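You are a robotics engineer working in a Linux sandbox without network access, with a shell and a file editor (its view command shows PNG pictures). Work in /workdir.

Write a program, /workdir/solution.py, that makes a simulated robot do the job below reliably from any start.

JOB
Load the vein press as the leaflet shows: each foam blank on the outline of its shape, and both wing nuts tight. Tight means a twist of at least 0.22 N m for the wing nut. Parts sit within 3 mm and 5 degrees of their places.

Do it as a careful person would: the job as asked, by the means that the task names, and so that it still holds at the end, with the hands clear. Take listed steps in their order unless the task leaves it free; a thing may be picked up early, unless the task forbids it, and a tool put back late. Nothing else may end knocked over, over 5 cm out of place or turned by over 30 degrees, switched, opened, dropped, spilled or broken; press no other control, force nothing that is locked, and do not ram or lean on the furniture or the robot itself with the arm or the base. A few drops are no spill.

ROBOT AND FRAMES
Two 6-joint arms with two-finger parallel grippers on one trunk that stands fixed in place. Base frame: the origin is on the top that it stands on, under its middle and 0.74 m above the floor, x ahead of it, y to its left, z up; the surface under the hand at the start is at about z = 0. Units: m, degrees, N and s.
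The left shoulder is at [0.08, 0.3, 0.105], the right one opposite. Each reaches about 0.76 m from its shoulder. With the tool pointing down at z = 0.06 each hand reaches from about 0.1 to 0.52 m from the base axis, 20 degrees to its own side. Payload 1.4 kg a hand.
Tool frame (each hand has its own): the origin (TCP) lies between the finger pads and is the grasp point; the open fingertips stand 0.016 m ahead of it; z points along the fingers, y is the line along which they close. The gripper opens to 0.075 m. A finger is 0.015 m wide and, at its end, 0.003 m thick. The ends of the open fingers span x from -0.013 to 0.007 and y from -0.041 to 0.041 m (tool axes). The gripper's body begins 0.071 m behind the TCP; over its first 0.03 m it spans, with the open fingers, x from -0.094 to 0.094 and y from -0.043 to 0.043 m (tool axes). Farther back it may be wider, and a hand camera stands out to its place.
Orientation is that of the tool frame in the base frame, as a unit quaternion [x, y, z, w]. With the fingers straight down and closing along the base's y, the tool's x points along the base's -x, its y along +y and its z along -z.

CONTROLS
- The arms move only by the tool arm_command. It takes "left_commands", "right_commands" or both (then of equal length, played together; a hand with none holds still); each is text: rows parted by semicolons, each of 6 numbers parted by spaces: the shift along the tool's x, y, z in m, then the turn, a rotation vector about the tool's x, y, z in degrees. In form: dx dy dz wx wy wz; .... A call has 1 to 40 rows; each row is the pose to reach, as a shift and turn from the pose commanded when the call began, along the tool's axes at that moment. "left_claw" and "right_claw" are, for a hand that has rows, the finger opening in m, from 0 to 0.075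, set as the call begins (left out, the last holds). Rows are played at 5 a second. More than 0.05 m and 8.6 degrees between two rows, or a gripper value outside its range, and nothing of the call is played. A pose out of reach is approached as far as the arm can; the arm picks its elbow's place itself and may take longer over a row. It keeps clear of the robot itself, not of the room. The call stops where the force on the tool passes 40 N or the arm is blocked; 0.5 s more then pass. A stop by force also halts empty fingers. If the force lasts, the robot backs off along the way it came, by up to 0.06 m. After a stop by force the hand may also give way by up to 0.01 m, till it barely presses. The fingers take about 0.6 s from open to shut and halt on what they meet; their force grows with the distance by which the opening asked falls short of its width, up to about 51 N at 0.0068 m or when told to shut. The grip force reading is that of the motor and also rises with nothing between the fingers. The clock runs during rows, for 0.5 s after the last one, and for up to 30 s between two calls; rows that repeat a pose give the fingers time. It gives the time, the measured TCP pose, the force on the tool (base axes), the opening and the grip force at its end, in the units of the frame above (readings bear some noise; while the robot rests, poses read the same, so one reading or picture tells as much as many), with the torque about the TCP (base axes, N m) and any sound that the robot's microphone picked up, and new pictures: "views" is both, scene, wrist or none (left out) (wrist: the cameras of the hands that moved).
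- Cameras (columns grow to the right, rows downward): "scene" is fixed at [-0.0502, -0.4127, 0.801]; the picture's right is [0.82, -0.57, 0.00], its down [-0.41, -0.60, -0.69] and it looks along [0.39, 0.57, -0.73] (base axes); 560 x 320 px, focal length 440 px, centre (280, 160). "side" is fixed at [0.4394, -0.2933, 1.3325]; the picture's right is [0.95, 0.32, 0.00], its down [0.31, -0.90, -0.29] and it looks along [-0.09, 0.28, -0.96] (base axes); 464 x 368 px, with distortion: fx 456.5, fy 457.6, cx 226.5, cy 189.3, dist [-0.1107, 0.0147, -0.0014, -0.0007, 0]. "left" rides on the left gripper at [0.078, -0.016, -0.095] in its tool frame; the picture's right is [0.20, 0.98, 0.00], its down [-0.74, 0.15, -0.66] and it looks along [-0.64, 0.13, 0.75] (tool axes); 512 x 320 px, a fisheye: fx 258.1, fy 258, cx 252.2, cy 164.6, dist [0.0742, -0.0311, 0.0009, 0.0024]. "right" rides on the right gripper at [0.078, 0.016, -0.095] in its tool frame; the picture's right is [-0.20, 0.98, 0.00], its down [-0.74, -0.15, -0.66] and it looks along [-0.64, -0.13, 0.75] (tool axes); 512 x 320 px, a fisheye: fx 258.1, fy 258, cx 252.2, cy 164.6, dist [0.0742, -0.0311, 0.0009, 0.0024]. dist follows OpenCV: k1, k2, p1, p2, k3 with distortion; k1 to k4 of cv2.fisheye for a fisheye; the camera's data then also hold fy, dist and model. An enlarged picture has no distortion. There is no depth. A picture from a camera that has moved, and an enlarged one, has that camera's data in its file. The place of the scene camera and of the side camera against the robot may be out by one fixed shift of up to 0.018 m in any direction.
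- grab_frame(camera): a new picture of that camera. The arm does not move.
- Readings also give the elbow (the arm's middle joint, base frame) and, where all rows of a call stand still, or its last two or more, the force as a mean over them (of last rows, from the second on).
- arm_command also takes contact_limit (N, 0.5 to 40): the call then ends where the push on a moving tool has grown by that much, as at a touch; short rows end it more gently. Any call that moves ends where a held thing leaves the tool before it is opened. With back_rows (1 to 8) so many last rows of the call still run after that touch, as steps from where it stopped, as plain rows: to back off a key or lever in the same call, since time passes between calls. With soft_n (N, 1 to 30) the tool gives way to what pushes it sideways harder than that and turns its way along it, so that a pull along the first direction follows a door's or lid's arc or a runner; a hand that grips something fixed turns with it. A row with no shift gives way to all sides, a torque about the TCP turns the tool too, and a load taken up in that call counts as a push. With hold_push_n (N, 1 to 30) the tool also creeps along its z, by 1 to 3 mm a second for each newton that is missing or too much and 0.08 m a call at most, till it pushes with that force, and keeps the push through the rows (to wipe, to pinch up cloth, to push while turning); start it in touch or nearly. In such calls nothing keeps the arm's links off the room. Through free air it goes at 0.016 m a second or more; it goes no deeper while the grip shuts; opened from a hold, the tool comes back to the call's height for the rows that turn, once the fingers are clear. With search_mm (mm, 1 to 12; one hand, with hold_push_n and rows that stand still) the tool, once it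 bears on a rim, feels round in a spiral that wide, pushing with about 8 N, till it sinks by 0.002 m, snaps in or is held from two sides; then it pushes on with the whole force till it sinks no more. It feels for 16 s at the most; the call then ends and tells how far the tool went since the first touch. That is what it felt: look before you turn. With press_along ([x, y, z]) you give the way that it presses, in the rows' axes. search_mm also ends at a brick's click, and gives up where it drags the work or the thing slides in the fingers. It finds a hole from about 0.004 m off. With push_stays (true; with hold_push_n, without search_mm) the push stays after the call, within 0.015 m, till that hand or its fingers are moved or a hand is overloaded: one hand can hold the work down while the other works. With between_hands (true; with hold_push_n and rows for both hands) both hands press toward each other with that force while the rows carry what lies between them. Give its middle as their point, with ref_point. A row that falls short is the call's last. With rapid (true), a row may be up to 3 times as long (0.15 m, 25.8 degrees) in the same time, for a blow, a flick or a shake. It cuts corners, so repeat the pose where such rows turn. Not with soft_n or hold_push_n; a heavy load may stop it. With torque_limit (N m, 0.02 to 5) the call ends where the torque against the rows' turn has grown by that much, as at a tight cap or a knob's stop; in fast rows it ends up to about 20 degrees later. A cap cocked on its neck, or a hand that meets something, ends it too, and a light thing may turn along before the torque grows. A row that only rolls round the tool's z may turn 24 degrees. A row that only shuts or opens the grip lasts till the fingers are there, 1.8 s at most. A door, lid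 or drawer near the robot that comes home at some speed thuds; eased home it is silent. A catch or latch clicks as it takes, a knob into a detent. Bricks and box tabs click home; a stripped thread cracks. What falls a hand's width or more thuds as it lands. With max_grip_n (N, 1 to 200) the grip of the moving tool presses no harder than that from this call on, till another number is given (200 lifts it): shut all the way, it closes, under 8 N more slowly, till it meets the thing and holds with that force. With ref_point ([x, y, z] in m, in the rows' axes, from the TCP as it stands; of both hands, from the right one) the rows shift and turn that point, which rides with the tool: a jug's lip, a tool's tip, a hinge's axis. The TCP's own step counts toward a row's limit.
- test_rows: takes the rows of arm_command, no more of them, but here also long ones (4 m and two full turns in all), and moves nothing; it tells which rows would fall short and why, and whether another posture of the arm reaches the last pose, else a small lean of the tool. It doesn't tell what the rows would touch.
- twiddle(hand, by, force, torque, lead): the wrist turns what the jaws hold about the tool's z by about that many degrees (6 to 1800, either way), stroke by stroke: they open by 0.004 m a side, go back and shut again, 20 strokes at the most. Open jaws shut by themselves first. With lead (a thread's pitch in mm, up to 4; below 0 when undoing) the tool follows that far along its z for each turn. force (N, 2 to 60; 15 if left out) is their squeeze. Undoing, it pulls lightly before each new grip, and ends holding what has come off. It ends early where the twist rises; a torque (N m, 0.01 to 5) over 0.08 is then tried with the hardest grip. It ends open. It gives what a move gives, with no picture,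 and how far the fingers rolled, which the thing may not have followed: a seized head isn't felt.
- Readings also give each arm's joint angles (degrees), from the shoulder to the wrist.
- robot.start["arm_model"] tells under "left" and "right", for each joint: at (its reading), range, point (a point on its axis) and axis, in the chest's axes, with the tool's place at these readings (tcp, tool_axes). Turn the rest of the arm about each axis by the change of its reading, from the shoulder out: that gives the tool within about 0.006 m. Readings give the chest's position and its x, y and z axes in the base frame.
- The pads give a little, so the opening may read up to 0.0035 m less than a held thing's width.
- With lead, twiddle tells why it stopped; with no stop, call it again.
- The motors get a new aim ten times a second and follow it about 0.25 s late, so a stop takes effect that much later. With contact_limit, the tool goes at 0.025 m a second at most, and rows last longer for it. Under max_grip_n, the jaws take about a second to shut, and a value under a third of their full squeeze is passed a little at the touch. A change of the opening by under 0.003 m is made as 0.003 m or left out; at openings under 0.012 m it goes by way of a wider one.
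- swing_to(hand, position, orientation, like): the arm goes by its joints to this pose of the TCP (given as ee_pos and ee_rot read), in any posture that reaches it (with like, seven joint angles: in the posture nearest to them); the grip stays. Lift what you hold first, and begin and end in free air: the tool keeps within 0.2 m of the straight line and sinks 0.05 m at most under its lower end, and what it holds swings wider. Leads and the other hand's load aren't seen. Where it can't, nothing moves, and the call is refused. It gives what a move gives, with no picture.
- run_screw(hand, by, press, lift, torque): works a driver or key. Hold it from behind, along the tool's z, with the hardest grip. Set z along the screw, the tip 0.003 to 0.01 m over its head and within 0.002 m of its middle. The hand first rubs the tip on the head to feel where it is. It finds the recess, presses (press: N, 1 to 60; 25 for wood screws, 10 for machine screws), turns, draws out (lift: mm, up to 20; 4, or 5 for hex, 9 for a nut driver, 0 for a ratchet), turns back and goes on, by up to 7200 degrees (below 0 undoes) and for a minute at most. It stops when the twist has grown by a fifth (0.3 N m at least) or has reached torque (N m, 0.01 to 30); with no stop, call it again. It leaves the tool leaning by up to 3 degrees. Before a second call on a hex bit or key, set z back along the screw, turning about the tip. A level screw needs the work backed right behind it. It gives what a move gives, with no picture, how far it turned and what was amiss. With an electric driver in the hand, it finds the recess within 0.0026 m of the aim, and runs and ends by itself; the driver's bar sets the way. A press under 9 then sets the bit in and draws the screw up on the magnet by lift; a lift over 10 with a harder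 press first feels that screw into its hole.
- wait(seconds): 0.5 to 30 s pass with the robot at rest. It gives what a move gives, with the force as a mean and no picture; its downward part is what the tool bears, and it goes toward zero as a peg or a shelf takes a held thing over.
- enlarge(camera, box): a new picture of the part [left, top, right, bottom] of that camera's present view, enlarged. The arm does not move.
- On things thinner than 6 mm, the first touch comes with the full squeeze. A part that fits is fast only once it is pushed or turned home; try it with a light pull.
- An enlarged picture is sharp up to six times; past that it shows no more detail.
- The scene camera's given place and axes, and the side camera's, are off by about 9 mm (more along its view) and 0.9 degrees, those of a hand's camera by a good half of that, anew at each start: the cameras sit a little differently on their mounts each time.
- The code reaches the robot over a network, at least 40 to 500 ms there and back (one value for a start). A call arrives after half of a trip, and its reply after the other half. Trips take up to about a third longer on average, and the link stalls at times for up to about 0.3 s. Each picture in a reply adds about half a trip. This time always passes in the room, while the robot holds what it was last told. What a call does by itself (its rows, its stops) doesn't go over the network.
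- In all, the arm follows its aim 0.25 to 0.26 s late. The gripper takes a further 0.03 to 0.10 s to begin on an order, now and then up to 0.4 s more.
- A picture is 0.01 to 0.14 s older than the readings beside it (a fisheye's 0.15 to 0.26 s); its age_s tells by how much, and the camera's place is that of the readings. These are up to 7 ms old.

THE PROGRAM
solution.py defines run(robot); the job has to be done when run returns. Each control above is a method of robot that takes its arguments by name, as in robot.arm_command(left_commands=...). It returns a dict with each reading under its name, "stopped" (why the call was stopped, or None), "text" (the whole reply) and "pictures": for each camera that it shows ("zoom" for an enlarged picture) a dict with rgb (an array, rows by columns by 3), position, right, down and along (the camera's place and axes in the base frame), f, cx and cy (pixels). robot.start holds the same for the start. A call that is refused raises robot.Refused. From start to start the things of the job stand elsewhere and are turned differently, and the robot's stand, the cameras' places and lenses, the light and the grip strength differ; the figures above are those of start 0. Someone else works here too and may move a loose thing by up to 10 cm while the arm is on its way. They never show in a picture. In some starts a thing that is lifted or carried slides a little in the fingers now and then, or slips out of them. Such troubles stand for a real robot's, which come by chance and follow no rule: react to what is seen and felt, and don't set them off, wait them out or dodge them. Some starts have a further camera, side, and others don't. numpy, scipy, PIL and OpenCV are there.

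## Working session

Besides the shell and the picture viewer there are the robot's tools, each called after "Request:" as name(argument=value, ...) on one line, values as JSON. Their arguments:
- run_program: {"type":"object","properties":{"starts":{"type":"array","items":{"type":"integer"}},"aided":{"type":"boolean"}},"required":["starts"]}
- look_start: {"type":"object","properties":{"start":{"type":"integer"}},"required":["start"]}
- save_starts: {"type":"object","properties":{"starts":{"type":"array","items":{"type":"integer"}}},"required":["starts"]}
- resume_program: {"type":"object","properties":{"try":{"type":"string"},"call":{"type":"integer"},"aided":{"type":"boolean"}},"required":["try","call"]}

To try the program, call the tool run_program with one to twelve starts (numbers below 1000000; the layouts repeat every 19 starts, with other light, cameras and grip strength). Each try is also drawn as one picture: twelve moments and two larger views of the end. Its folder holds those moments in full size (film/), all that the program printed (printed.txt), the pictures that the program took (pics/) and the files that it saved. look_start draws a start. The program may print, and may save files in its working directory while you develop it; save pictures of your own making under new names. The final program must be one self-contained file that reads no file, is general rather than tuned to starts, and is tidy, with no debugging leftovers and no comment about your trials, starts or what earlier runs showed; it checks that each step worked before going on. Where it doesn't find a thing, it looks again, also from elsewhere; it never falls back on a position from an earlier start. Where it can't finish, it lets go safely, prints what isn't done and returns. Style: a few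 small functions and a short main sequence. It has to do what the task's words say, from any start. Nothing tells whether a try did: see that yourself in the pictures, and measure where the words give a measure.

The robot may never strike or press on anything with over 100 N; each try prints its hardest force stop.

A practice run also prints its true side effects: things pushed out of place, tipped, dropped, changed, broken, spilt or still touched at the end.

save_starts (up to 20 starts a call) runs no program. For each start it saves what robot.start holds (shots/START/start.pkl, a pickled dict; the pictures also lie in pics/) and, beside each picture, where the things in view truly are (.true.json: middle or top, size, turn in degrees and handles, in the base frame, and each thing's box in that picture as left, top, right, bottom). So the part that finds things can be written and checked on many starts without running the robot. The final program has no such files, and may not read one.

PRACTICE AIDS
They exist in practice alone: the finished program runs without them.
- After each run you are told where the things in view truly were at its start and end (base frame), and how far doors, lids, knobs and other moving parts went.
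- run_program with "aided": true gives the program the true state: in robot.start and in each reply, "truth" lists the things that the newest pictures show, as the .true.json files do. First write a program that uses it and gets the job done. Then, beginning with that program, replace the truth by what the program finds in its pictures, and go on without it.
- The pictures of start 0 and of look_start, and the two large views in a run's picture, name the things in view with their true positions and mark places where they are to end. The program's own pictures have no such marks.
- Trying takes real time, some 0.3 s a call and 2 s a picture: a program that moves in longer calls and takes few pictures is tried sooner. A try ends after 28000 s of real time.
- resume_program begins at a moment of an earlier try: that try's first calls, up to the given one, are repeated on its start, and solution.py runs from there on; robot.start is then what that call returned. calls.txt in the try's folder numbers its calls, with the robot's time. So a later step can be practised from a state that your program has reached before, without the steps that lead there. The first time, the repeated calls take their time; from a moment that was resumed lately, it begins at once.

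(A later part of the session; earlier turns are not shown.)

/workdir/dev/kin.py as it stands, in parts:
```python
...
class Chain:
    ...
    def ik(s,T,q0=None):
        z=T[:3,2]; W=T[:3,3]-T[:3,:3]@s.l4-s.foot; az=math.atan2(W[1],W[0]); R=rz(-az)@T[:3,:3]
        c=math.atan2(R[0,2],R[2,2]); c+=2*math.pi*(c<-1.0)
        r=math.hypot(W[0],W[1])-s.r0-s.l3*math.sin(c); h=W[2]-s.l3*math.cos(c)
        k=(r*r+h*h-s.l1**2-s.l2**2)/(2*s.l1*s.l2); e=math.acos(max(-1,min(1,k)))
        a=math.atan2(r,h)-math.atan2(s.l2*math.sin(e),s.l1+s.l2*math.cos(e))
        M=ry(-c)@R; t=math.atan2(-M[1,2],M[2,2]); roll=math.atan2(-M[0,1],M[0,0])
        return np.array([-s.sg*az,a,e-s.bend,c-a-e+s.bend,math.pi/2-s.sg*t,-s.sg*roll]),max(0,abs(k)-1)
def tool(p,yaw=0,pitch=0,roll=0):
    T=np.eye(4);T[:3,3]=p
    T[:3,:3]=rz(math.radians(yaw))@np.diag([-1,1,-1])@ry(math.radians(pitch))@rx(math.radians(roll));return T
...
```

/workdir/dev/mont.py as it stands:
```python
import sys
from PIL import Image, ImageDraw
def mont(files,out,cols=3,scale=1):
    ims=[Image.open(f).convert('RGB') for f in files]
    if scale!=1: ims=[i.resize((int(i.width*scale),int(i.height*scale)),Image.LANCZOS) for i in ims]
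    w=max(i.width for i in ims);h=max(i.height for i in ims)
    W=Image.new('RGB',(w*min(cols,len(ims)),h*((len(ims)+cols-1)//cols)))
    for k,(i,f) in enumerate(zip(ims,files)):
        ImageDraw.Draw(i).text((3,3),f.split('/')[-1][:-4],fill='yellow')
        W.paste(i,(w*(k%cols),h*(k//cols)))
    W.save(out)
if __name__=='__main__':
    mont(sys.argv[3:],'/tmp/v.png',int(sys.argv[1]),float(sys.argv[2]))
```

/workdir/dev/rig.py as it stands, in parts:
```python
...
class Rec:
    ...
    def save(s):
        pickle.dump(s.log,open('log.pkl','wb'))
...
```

View /tmp/v.png

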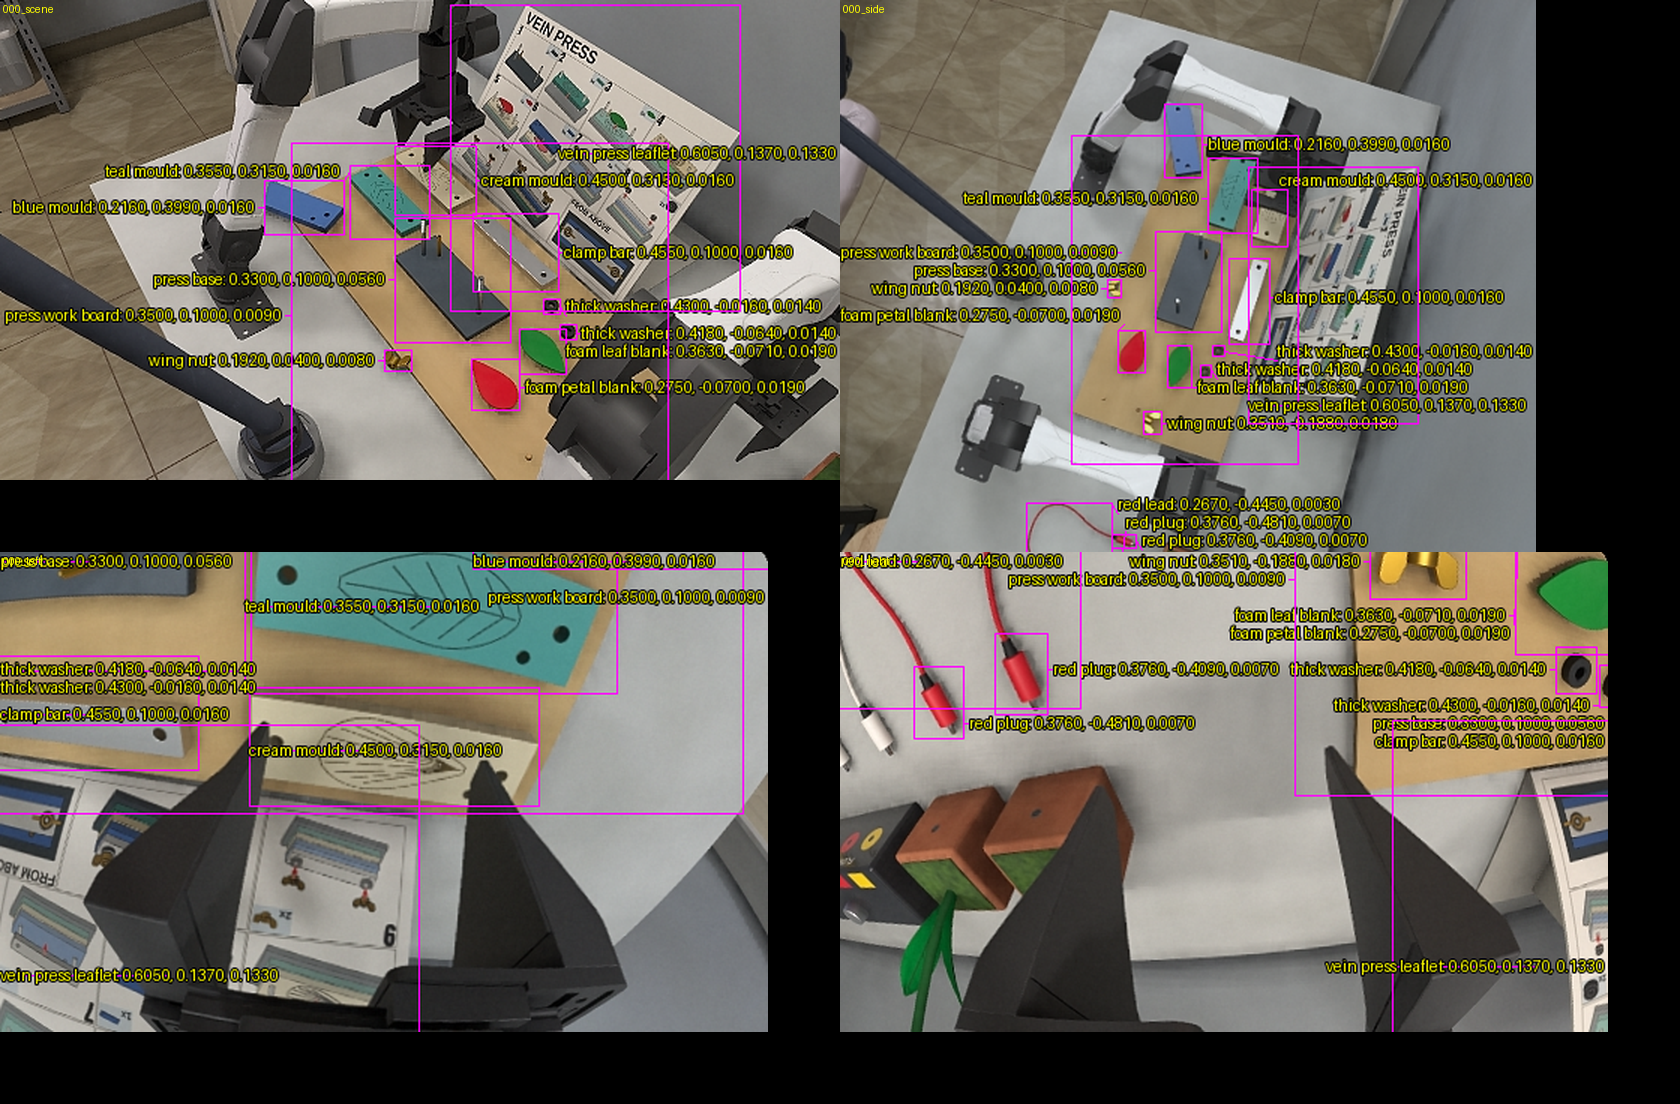

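```bash
cd /workdir && P=runs/006_start0/pics; python3 dev/mont.py 3 1 $P/032_zoom.png $P/036_zoom.png $P/042_zoom.png $P/044_zoom.png $P/048_zoom.png; ls runs/007_start0/pics runs/008_start9/pics; cat shots/0/pics/000_scene.true.json | head -c 3000
```

```text
runs/007_start0/pics:
000_left.json
000_left.png
000_right.json
000_right.png
000_scene.json
000_scene.png
000_side.json
000_side.png

runs/008_start9/pics:
000_left.json
000_left.png
000_right.json
000_right.png
000_scene.json
000_scene.png
000_side.json
000_side.png
{"time_s": 0.0, "things": [{"name": "press base", "centre": [0.33, 0.1, 0.056], "size": [0.19, 0.08, 0.094], "yaw": -90.0, "tilt": 0, "foot_top_z": [0.009, 0.103], "box": [263, 145, 340, 228]}, {"name": "teal mould", "centre": [0.355, 0.315, 0.016], "size": [0.17, 0.056, 0.014], "yaw": -90.0, "tilt": 0, "foot_top_z": [0.009, 0.023], "box": [233, 110, 286, 159]}, {"name": "foam leaf blank", "centre": [0.363, -0.071, 0.019], "size": [0.088, 0.044, 0.003], "yaw": -90.0, "tilt": 0, "foot_top_z": [0.017, 0.02], "box": [346, 219, 377, 249]}, {"name": "cream mould", "centre": [0.45, 0.315, 0.016], "size": [0.17, 0.056, 0.014], "yaw": -90.0, "tilt": 0, "foot_top_z": [0.009, 0.023], "box": [263, 97, 317, 143]}, {"name": "foam petal blank", "centre": [0.275, -0.07, 0.019], "size": [0.088, 0.048, 0.003], "yaw": -90.0, "tilt": 0, "foot_top_z": [0.017, 0.02], "box": [314, 239, 346, 273]}, {"name": "blue mould", "centre": [0.216, 0.399, 0.016], "size": [0.17, 0.056, 0.014], "yaw": 117.0, "tilt": 0, "foot_top_z": [0.009, 0.023], "box": [176, 120, 229, 156]}, {"name": "clamp bar", "centre": [0.455, 0.1, 0.016], "size": [0.17, 0.032, 0.014], "yaw": -90.0, "tilt": 0, "foot_top_z": [0.009, 0.023], "box": [315, 142, 372, 194]}, {"name": "thick washer", "centre": [0.418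, -0.064, 0.014], "size": [0.022, 0.022, 0.009], "yaw": -152.0, "tilt": 0, "foot_top_z": [0.009, 0.018], "box": [373, 216, 384, 226]}, {"name": "thick washer", "centre": [0.43, -0.016, 0.014], "size": [0.022, 0.022, 0.009], "yaw": -139.0, "tilt": 0, "foot_top_z": [0.009, 0.018], "box": [362, 199, 373, 209]}, {"name": "wing nut", "centre": [0.351, -0.188, 0.018], "size": [0.043, 0.017, 0.024], "yaw": 83.0, "tilt": 90, "foot_top_z": [0.009, 0.026]}, {"name": "wing nut", "centre": [0.192, 0.04, 0.008], "size": [0.043, 0.017, 0.024], "yaw": 115.0, "tilt": 90, "foot_top_z": [-0.006, 0.023], "box": [256, 233, 274, 247]}, {"name": "red plug", "centre": [0.376, -0.409, 0.007], "size": [0.014, 0.014, 0.048], "yaw": -90.0, "tilt": 90, "foot_top_z": [0.0, 0.014]}, {"name": "red plug", "centre": [0.376, -0.481, 0.007], "size": [0.014, 0.014, 0.048], "yaw": -90.0, "tilt": 90, "foot_top_z": [0.0, 0.014]}, {"name": "press work board", "centre": [0.35, 0.1, 0.009], "size": [0.64, 0.3, 0.017], "yaw": -90.0, "tilt": 0, "foot_top_z": [0.0, 0.017], "box": [194, 95, 445, 320]}, {"name": "red lead", "centre": [0.267, -0.445, 0.003], "corners": [[0.218, -0.4, 0.002], [0.222, -0.492, 0.002], [0.354, -0.481, 0.007], [0.354, -0.409, 0.007]], "top_z": 0.007}, {"name": "vein press leaflet", "centre": [0.605, 0.137, 0.133], "size": [0.42, 0.193, 0.265], "yaw": -90.0, "tilt": 0, "foot_top_z": [0.0, 0.265], "box": [300, 3, 493, 207]}]}
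```

View /tmp/v.png

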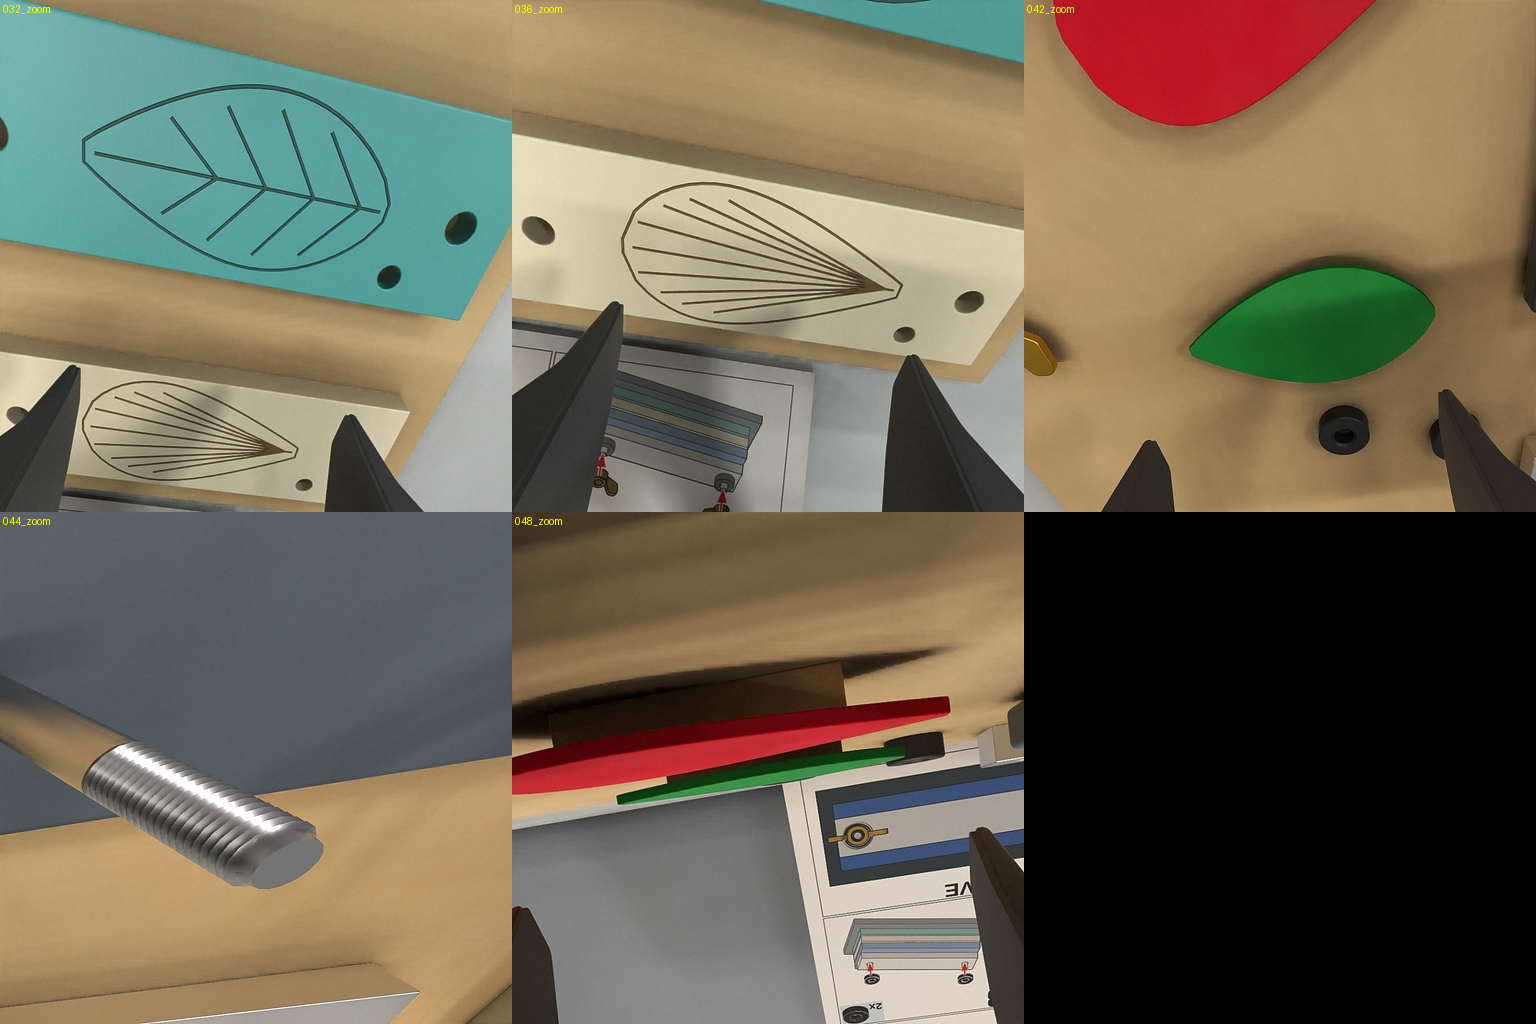

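```bash
cd /workdir && ls runs/006_start0/pics/*zoom.png | tail -4; python3 dev/mont.py 2 1.4 $(ls runs/006_start0/pics/*zoom.png | tail -4)
```

```text
runs/006_start0/pics/052_zoom.png
runs/006_start0/pics/056_zoom.png
runs/006_start0/pics/060_zoom.png
runs/006_start0/pics/063_zoom.png
```

View /tmp/v.png

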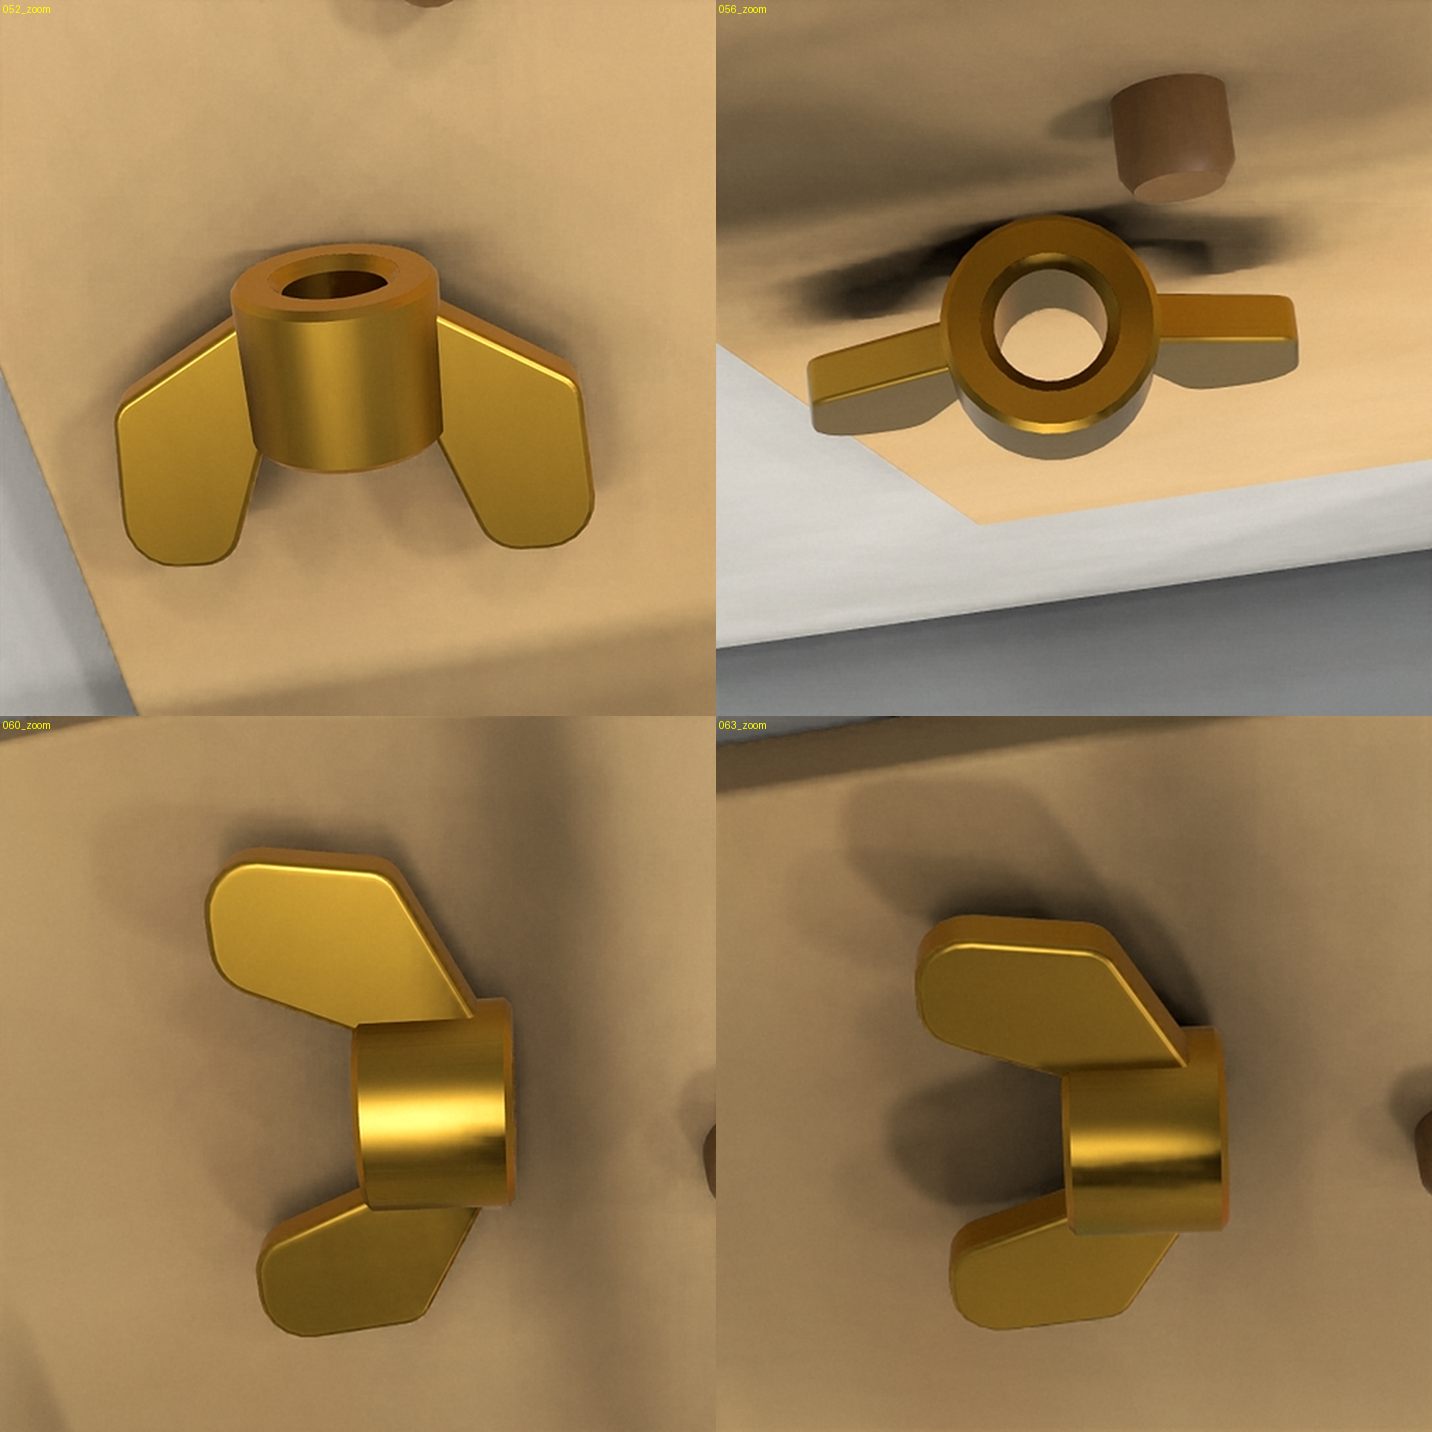

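```bash
cd /workdir/dev && cat > reach.py <<'E'
import pickle,json,numpy as np
from kin import *
np.set_printoptions(precision=3,suppress=True,linewidth=200)
st=pickle.load(open('../shots/0/start.pkl','rb'))
C=Chain(st,'left'); print(C.foot,C.r0,C.l1,C.l2,C.l3,C.l4,np.degrees(C.bend)); print(np.degrees(C.rng))
print('J4 for tool down; rows r (wrist radius), cols z')
for r in np.arange(.12,.62,.04):
    o=[]
    for z in (.02,.06,.1,.115,.13,.15):
        T=tool([C.foot[0]+r-.044,C.foot[1],z],0); T[:3,3]+= -T[:3,:3]@C.l4*[1,1,0]*0
        T=tool([0,0,z]); T[:2,3]=C.foot[:2]+[r,0]+(T[:3,:3]@C.l4)[:2]
        q,e=C.ik(T); o.append(np.degrees(q[3]) if e==0 else np.nan)
    print('%.2f'%r,np.round(o,1))
for s in range(19):
    st=pickle.load(open(f'../shots/{s}/start.pkl','rb')); th={}
    for c in ('scene','side','left','right'):
        try:
            for t in json.load(open(f'../shots/{s}/pics/000_{c}.true.json'))['things']: th[(t['name'],tuple(t['centre']))]=t
        except FileNotFoundError: pass
    b=[t for t in th.values() if t['name']=='press base']
    CL,CR=Chain(st,'left'),Chain(st,'right')
    if b:
        b=b[0]; a=np.radians(b['yaw']); P=[np.array(b['centre'][:2])+k*.07*np.array([np.cos(a),np.sin(a)]) for k in(-1,1)]
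        print(s,CL.foot,b['centre'][:2],b['yaw'],'L',[round(np.linalg.norm(p-CL.foot[:2]),2) for p in P],'R',[round(np.linalg.norm(p-CR.foot[:2]),2) for p in P],[(t['centre'],t['yaw'],t['tilt']) for t in th.values() if t['name']=='wing nut'])
E
python3 reach.py
```

```text
[0.06  0.3   0.105] 0.020000999975001255 0.264045185527023 0.25216048461247853 0.07400539465680547 [ 0.044 -0.     0.166] -13.768440501012995
[[-148.  173.]
 [ -88.  118.]
 [   2.  175.]
 [ -88.   88.]
 [   2.  178.]
 [-118.  118.]]
J4 for tool down; rows r (wrist radius), cols z
0.12 [60.9 71.4 80.6 83.8 86.9 90.9]
0.16 [55.1 65.8 75.4 78.8 82.1 86.4]
0.20 [51.9 62.3 71.9 75.4 78.8 83.3]
0.24 [50.7 60.7 70.1 73.6 77.  81.5]
0.28 [51.2 60.6 69.7 73.1 76.6 81.1]
0.32 [52.9 61.8 70.7 74.1 77.5 82.1]
0.36 [55.9 64.4 73.2 76.5 80.  84.7]
0.40 [60.1 68.4 77.2 80.7 84.4 89.6]
0.44 [65.9 74.3 83.8 87.9 92.4 99.8]
0.48 [74.6 84.4  nan  nan  nan  nan]
0.52 [nan nan nan nan nan nan]
0.56 [nan nan nan nan nan nan]
0.60 [nan nan nan nan nan nan]
0 [0.06  0.3   0.105] [0.33, 0.1] -90.0 L [np.float64(0.3), np.float64(0.38)] R [np.float64(0.54), np.float64(0.43)] [([0.351, -0.188, 0.018], 83.0, 90), ([0.192, 0.04, 0.008], 115.0, 90)]
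1 [0.06  0.3   0.105] [0.33, 0.1] -90.0 L [np.float64(0.3), np.float64(0.38)] R [np.float64(0.54), np.float64(0.43)] [([0.438, -0.212, 0.018], -106.0, 90), ([0.209, -0.064, 0.018], -64.0, 90)]
2 [0.06  0.3   0.105] [0.33, 0.2] -90.0 L [np.float64(0.27), np.float64(0.32)] R [np.float64(0.63), np.float64(0.51)] [([0.219, -0.115, 0.018], 102.0, 90), ([0.353, -0.132, 0.008], 92.0, 90)]
3 [0.06  0.3   0.105] [0.287, 0.142] 96.0 L [np.float64(0.33), np.float64(0.24)] R [np.float64(0.44), np.float64(0.56)] [([0.139, -0.014, 0.008], 13.0, 90), ([0.313, -0.132, 0.018], 171.0, 90)]
4 [0.06  0.3   0.105] [0.33, 0.2] -90.0 L [np.float64(0.27), np.float64(0.32)] R [np.float64(0.63), np.float64(0.51)] [([0.439, -0.091, 0.018], -150.0, 90), ([0.207, 0.174, 0.018], -135.0, 90)]
5 [0.06  0.3   0.105] [0.33, 0.1] -90.0 L [np.float64(0.3), np.float64(0.38)] R [np.float64(0.54), np.float64(0.43)] [([0.433, -0.227, 0.008], 137.0, 89), ([0.191, -0.121, 0.008], 53.0, 90)]
6 [0.06  0.3   0.105] [0.28, 0.2] -90.0 L [np.float64(0.22), np.float64(0.28)] R [np.float64(0.61), np.float64(0.48)] [([0.154, 0.123, 0.018], 40.0, 90), ([0.163, 0.189, 0.018], 88.0, 90)]
7 [0.06  0.3   0.105] [0.28, 0.15] -90.0 L [np.float64(0.23), np.float64(0.31)] R [np.float64(0.56), np.float64(0.44)] [([0.389, -0.188, 0.012], 180.0, 0), ([0.373, -0.123, 0.018], 156.0, 90)]
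8 [0.06  0.3   0.105] [0.28, 0.2] -90.0 L [np.float64(0.22), np.float64(0.28)] R [np.float64(0.61), np.float64(0.48)] [([0.399, -0.091, 0.018], 109.0, 90), ([0.317, -0.083, 0.018], 120.0, 90)]
9 [0.06  0.3   0.105] [0.33, 0.1] -90.0 L [np.float64(0.3), np.float64(0.38)] R [np.float64(0.54), np.float64(0.43)] [([0.189, -0.176, 0.008], 15.0, 90), ([0.435, -0.178, 0.018], 145.0, 90)]
10 [0.06  0.3   0.105] [0.33, 0.1] -90.0 L [np.float64(0.3), np.float64(0.38)] R [np.float64(0.54), np.float64(0.43)] [([0.471, -0.19, 0.018], -147.0, 90), ([0.225, 0.035, 0.018], 170.0, 90)]
11 [0.06  0.3   0.105] [0.33, 0.1] -90.0 L [np.float64(0.3), np.float64(0.38)] R [np.float64(0.54), np.float64(0.43)] [([0.454, -0.174, 0.018], 33.0, 90), ([0.248, 0.005, 0.018], -173.0, 90)]
12 [0.06  0.3   0.105] [0.33, 0.25] -90.0 L [np.float64(0.27), np.float64(0.3)] R [np.float64(0.68), np.float64(0.55)] [([0.187, -0.049, 0.008], -30.0, 90), ([0.256, -0.037, 0.017], 109.0, 90)]
13 [0.06  0.3   0.105] [0.33, 0.0] -90.0 L [np.float64(0.35), np.float64(0.46)] R [np.float64(0.46), np.float64(0.35)] [([0.283, -0.302, 0.018], 86.0, 90), ([0.201, -0.148, 0.018], -42.0, 90)]
14 [0.06  0.3   0.105] [0.33, 0.1] -90.0 L [np.float64(0.3), np.float64(0.38)] R [np.float64(0.54), np.float64(0.43)] [([0.238, -0.228, 0.008], 93.0, 90), ([0.247, 0.035, 0.018], 172.0, 90)]
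15 [0.06  0.3   0.105] [0.33, 0.2] -90.0 L [np.float64(0.27), np.float64(0.32)] R [np.float64(0.63), np.float64(0.51)] [([0.247, 0.235, 0.018], -92.0, 90), ([0.238, -0.049, 0.018], -27.0, 90)]
16 [0.06  0.3   0.105] [0.33, 0.2] -90.0 L [np.float64(0.27), np.float64(0.32)] R [np.float64(0.63), np.float64(0.51)] [([0.206, 0.063, 0.018], 62.0, 90), ([0.42, -0.104, 0.018], -37.0, 90)]
17 [0.06  0.3   0.105] [0.33, 0.1] -90.0 L [np.float64(0.3), np.float64(0.38)] R [np.float64(0.54), np.float64(0.43)] [([0.395, -0.169, 0.018], -179.0, 90), ([0.486, -0.153, 0.018], 130.0, 90)]
18 [0.06  0.3   0.105] [0.332, 0.151] 176.0 L [np.float64(0.37), np.float64(0.25)] R [np.float64(0.56), np.float64(0.5)] [([0.328, -0.204, 0.018], 159.0, 90), ([0.189, 0.072, 0.008], -9.0, 90)]
```

```bash
cd /workdir && cat dev/err1.py | head -70; python3 - <<'E'
from PIL import Image
W=Image.new('RGB',(5*384,8*240))
for s in range(19):
    for k,c in enumerate(('left','right')):
        i=2*s+k
        W.paste(Image.open(f'shots/{s}/pics/000_{c}.png').resize((384,240)),((i%5)*384,(i//5)*240))
W.save('/tmp/v.png')
E
```

```text
import pickle,sys
from vis import *; from kin import Chain,IDX
from scipy.optimize import least_squares
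np.set_printoptions(precision=2,suppress=True,linewidth=170)
G,out=pickle.load(open('/tmp/geo2.pkl','rb'))
def logT(T): return np.r_[Rot.from_matrix(T[:3,:3]).as_rotvec(),T[:3,3]]
def grav(C,q):
    F,ax,pt=C.fk(q,True)
    # point masses: upper arm, forearm, wrist, hand
    ms=[(1.2,(pt[1]+pt[2])/2,1),(1.0,pt[2]*.45+pt[3]*.55,2),(.45,pt[4],3),(.4,pt[5],4),(.6,F[:3,3]-.11*F[:3,2]+.01*F[:3,0],5)]
    t=np.zeros(6)
    for m,c,j in ms:
        for i in range(j+1): t[i]+=ax[i]@np.cross(c-pt[i],[0,0,-9.81*m])
    return t
if __name__=='__main__':
  for run in ('004_start0','004_start9'):
    st=pickle.load(open(f'/workdir/runs/{run}/log.pkl','rb'))[0][2]
    for h in ('left','right'):
        C=Chain(st,h); D=[o for o in out if o[0]==run and o[1]==h]
        data=[];qp=C.at
        for o in D:
            T=np.eye(4);T[:3,3]=o[3];T[:3,:3]=Rot.from_quat(o[4]).as_matrix()
            q=np.radians(o[2])[IDX]; q2,e=C.ik(T,q)
            if o[7]>.75: data.append((q2,inv(T)@o[5],o[6],grav(C,q2),np.sign(q2-qp),np.degrees(q2-q)))
            qp=q2
        print(run,h,len(data),'ik-read',np.abs([d[5] for d in data]).max(0)); 
        for mode in ('off','off+g','off+g+dir','off+g+gain'):
            def resid(x,raw=False):
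                R=[]
                for q,X,Tc,g,sg,_ in data:
                    qq=q+x[:6]+(x[12:18]*g if 'g' in mode else 0)+(x[18:24]*sg if 'dir' in mode else 0)+(x[18:24]*(q-C.at) if 'gain' in mode else 0)
                    P=C.fk(qq)@X@se3(x[6:9],x[9:12]); Z=se3(p=(0,0,.2))
                    E=Tc@Z; P=P@Z
                    R.append(np.r_[np.degrees(Rot.from_matrix(E[:3,:3]@P[:3,:3].T).as_rotvec())*3,(E[:3,3]-P[:3,3])*1e3])
                return np.array(R) if raw else np.r_[np.ravel(R),x[:9]*10,x[9:12]*100,x[12:]*20]
            s=least_squares(resid,np.zeros(24),loss='soft_l1'); R=resid(s.x,True)
            print('  ',mode,'rms deg',R[:,:3].std(0)/3,'mm',R[:,3:].std(0),'| off',np.degrees(s.x[:6]),'mount',np.degrees(s.x[6:9]),s.x[9:12]*1e3,'g',np.degrees(s.x[12:18]),'x',np.degrees(s.x[18:]))
```

View /tmp/v.png

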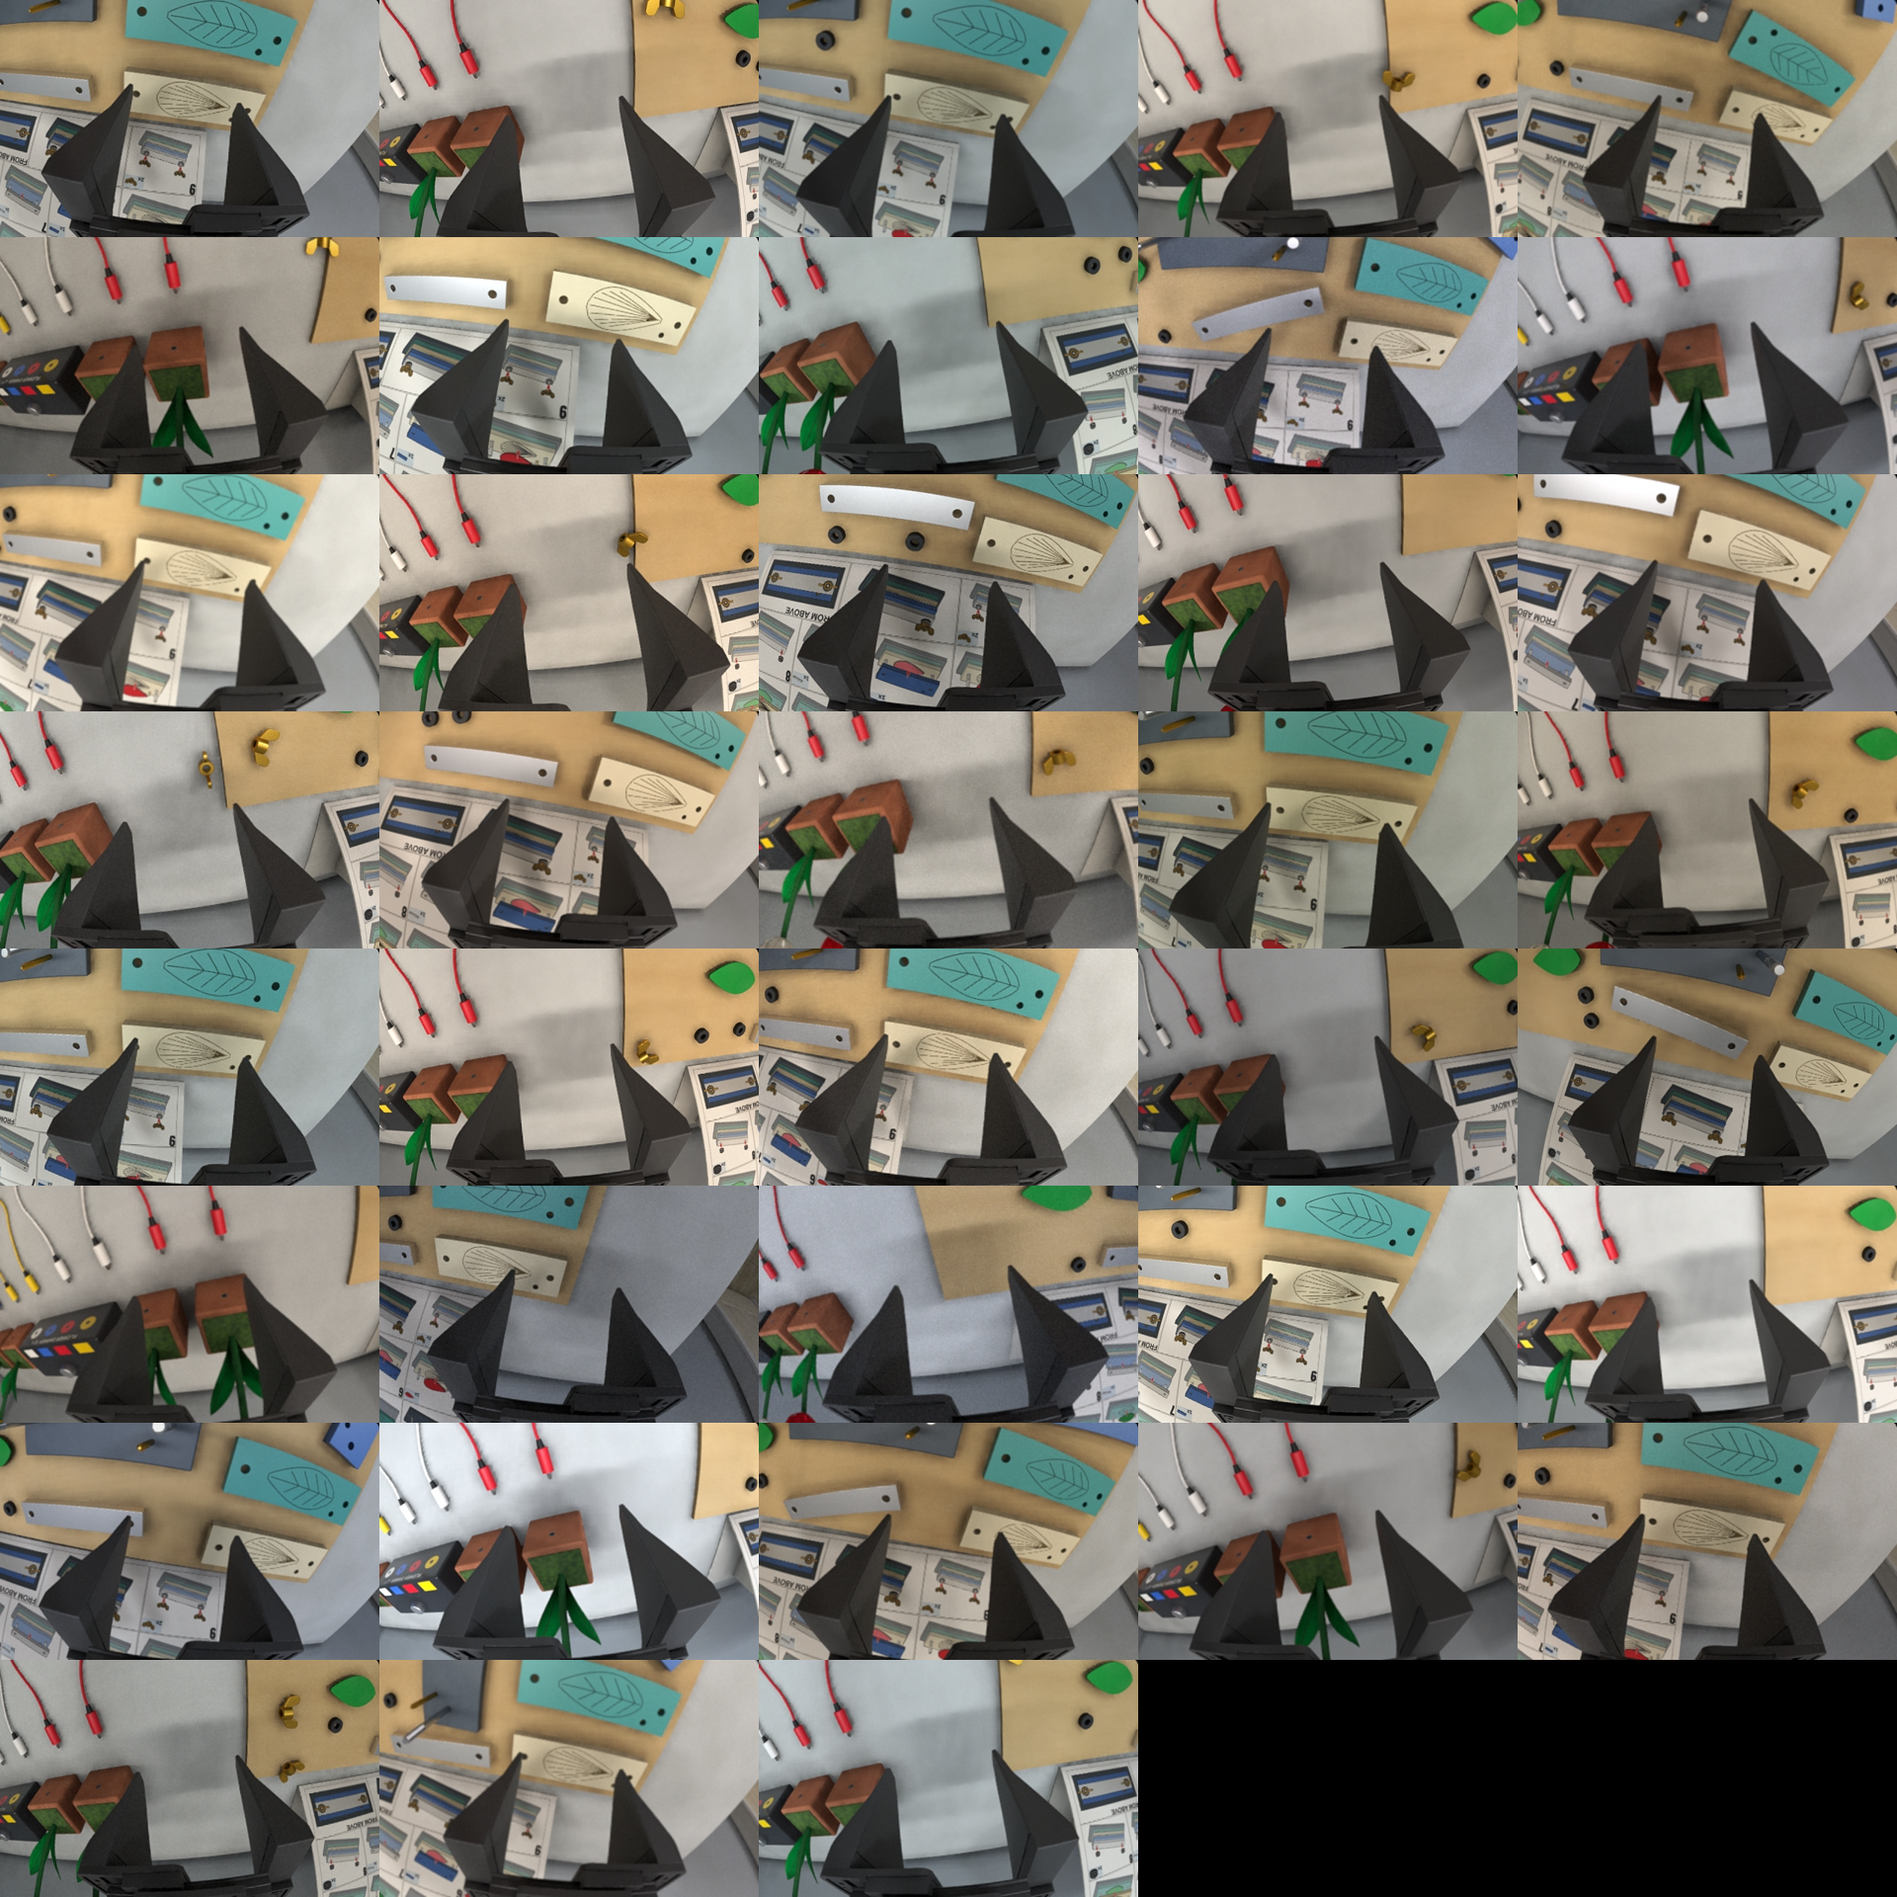

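```bash
cd /workdir && ls runs/005_start0/pics/*.png; python3 - <<'E'
import pickle,numpy as np
from PIL import Image
log=pickle.load(open('runs/005_start0/log.pkl','rb'))
ims=[]
for n,kw,r in log:
    print(n,{k:v for k,v in kw.items() if 'commands' not in k},r.get('left_grip_width'))
    if n=='enlarge': ims.append(r['pictures']['zoom']['rgb'])
W=Image.new('RGB',(3*600,2*600))
for i,im in enumerate(ims[:6]): W.paste(Image.fromarray((255*(im/255)**.55).astype('uint8')).resize((600,600),Image.LANCZOS),((i%3)*600,(i//3)*600))
W.save('/tmp/v.png')
E
```

```text
runs/005_start0/pics/000_left.png
runs/005_start0/pics/000_right.png
runs/005_start0/pics/000_scene.png
runs/005_start0/pics/000_side.png
runs/005_start0/pics/002_left.png
runs/005_start0/pics/004_zoom.png
runs/005_start0/pics/005_zoom.png
runs/005_start0/pics/006_left.png
runs/005_start0/pics/007_zoom.png
runs/005_start0/pics/008_zoom.png
runs/005_start0/pics/009_left.png
runs/005_start0/pics/010_zoom.png
runs/005_start0/pics/012_zoom.png
runs/005_start0/pics/013_left.png
runs/005_start0/pics/014_zoom.png
runs/005_start0/pics/015_zoom.png
start {} 0.075
arm_command {} 0.075
arm_command {'views': 'wrist', 'left_claw': 0.075} 0.075
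enlarge {'camera': 'left', 'box': [100, 80, 420, 320]} None
enlarge {'camera': 'left', 'box': [190, 95, 350, 165]} None
arm_command {'views': 'wrist', 'left_claw': 0.05} 0.05
enlarge {'camera': 'left', 'box': [100, 80, 420, 320]} None
enlarge {'camera': 'left', 'box': [190, 95, 350, 165]} None
arm_command {'views': 'wrist', 'left_claw': 0.025} 0.025
enlarge {'camera': 'left', 'box': [100, 80, 420, 320]} None
enlarge {'camera': 'left', 'box': [190, 95, 350, 165]} None
arm_command {'views': 'wrist', 'left_claw': 0.0} 0.0
enlarge {'camera': 'left', 'box': [100, 80, 420, 320]} None
enlarge {'camera': 'left', 'box': [190, 95, 350, 165]} None
arm_command {'left_claw': 0.075} 0.075
arm_command {} 0.075
arm_command {} 0.075
arm_command {} 0.075
arm_command {} 0.075
arm_command {} 0.075
arm_command {} 0.075
arm_command {} 0.075
arm_command {} 0.075
arm_command {} 0.075
arm_command {} 0.075
arm_command {} 0.075
arm_command {} 0.075
arm_command {} 0.075
arm_command {} 0.075
arm_command {} 0.075
arm_command {} 0.075
arm_command {} 0.075
arm_command {} 0.075
arm_command {} 0.075
arm_command {} 0.075
arm_command {} 0.075
arm_command {} 0.075
arm_command {} 0.075
arm_command {} 0.075
arm_command {} 0.075
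arm_command {} 0.075
arm_command {} 0.075
arm_command {} 0.075
arm_command {} 0.075
arm_command {} 0.075
arm_command {} 0.075
arm_command {} 0.075
arm_command {} 0.075
arm_command {} 0.075
arm_command {} 0.075
arm_command {} 0.075
arm_command {} 0.075
arm_command {} 0.075
arm_command {} 0.075
arm_command {} 0.075
arm_command {} 0.075
arm_command {} 0.075
arm_command {} 0.075
arm_command {} 0.075
arm_command {} 0.075
arm_command {} 0.075
arm_command {} 0.075
arm_command {} 0.075
arm_command {} 0.075
arm_command {} 0.075
arm_command {} 0.075
arm_command {} 0.075
arm_command {} 0.075
arm_command {} 0.075
arm_command {} 0.075
arm_command {} 0.075
arm_command {} 0.075
arm_command {} 0.075
arm_command {} 0.075
arm_command {} 0.075
arm_command {} 0.075
arm_command {} 0.075
arm_command {} 0.075
arm_command {} 0.075
arm_command {} 0.075
arm_command {} 0.075
arm_command {} 0.075
arm_command {} 0.075
arm_command {} 0.075
arm_command {} 0.075
arm_command {} 0.075
arm_command {} 0.075
arm_command {} 0.075
arm_command {} 0.075
arm_command {} 0.075
arm_command {} 0.075
arm_command {} 0.075
arm_command {} 0.075
arm_command {} 0.075
arm_command {} 0.075
arm_command {} 0.075
arm_command {} 0.075
arm_command {} 0.075
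arm_command {} 0.075
arm_command {} 0.075
arm_command {} 0.075
arm_command {} 0.075
arm_command {} 0.075
arm_command {} 0.075
arm_command {} 0.075
arm_command {} 0.075
arm_command {} 0.075
arm_command {} 0.075
arm_command {} 0.075
arm_command {} 0.075
arm_command {} 0.075
arm_command {} 0.075
```

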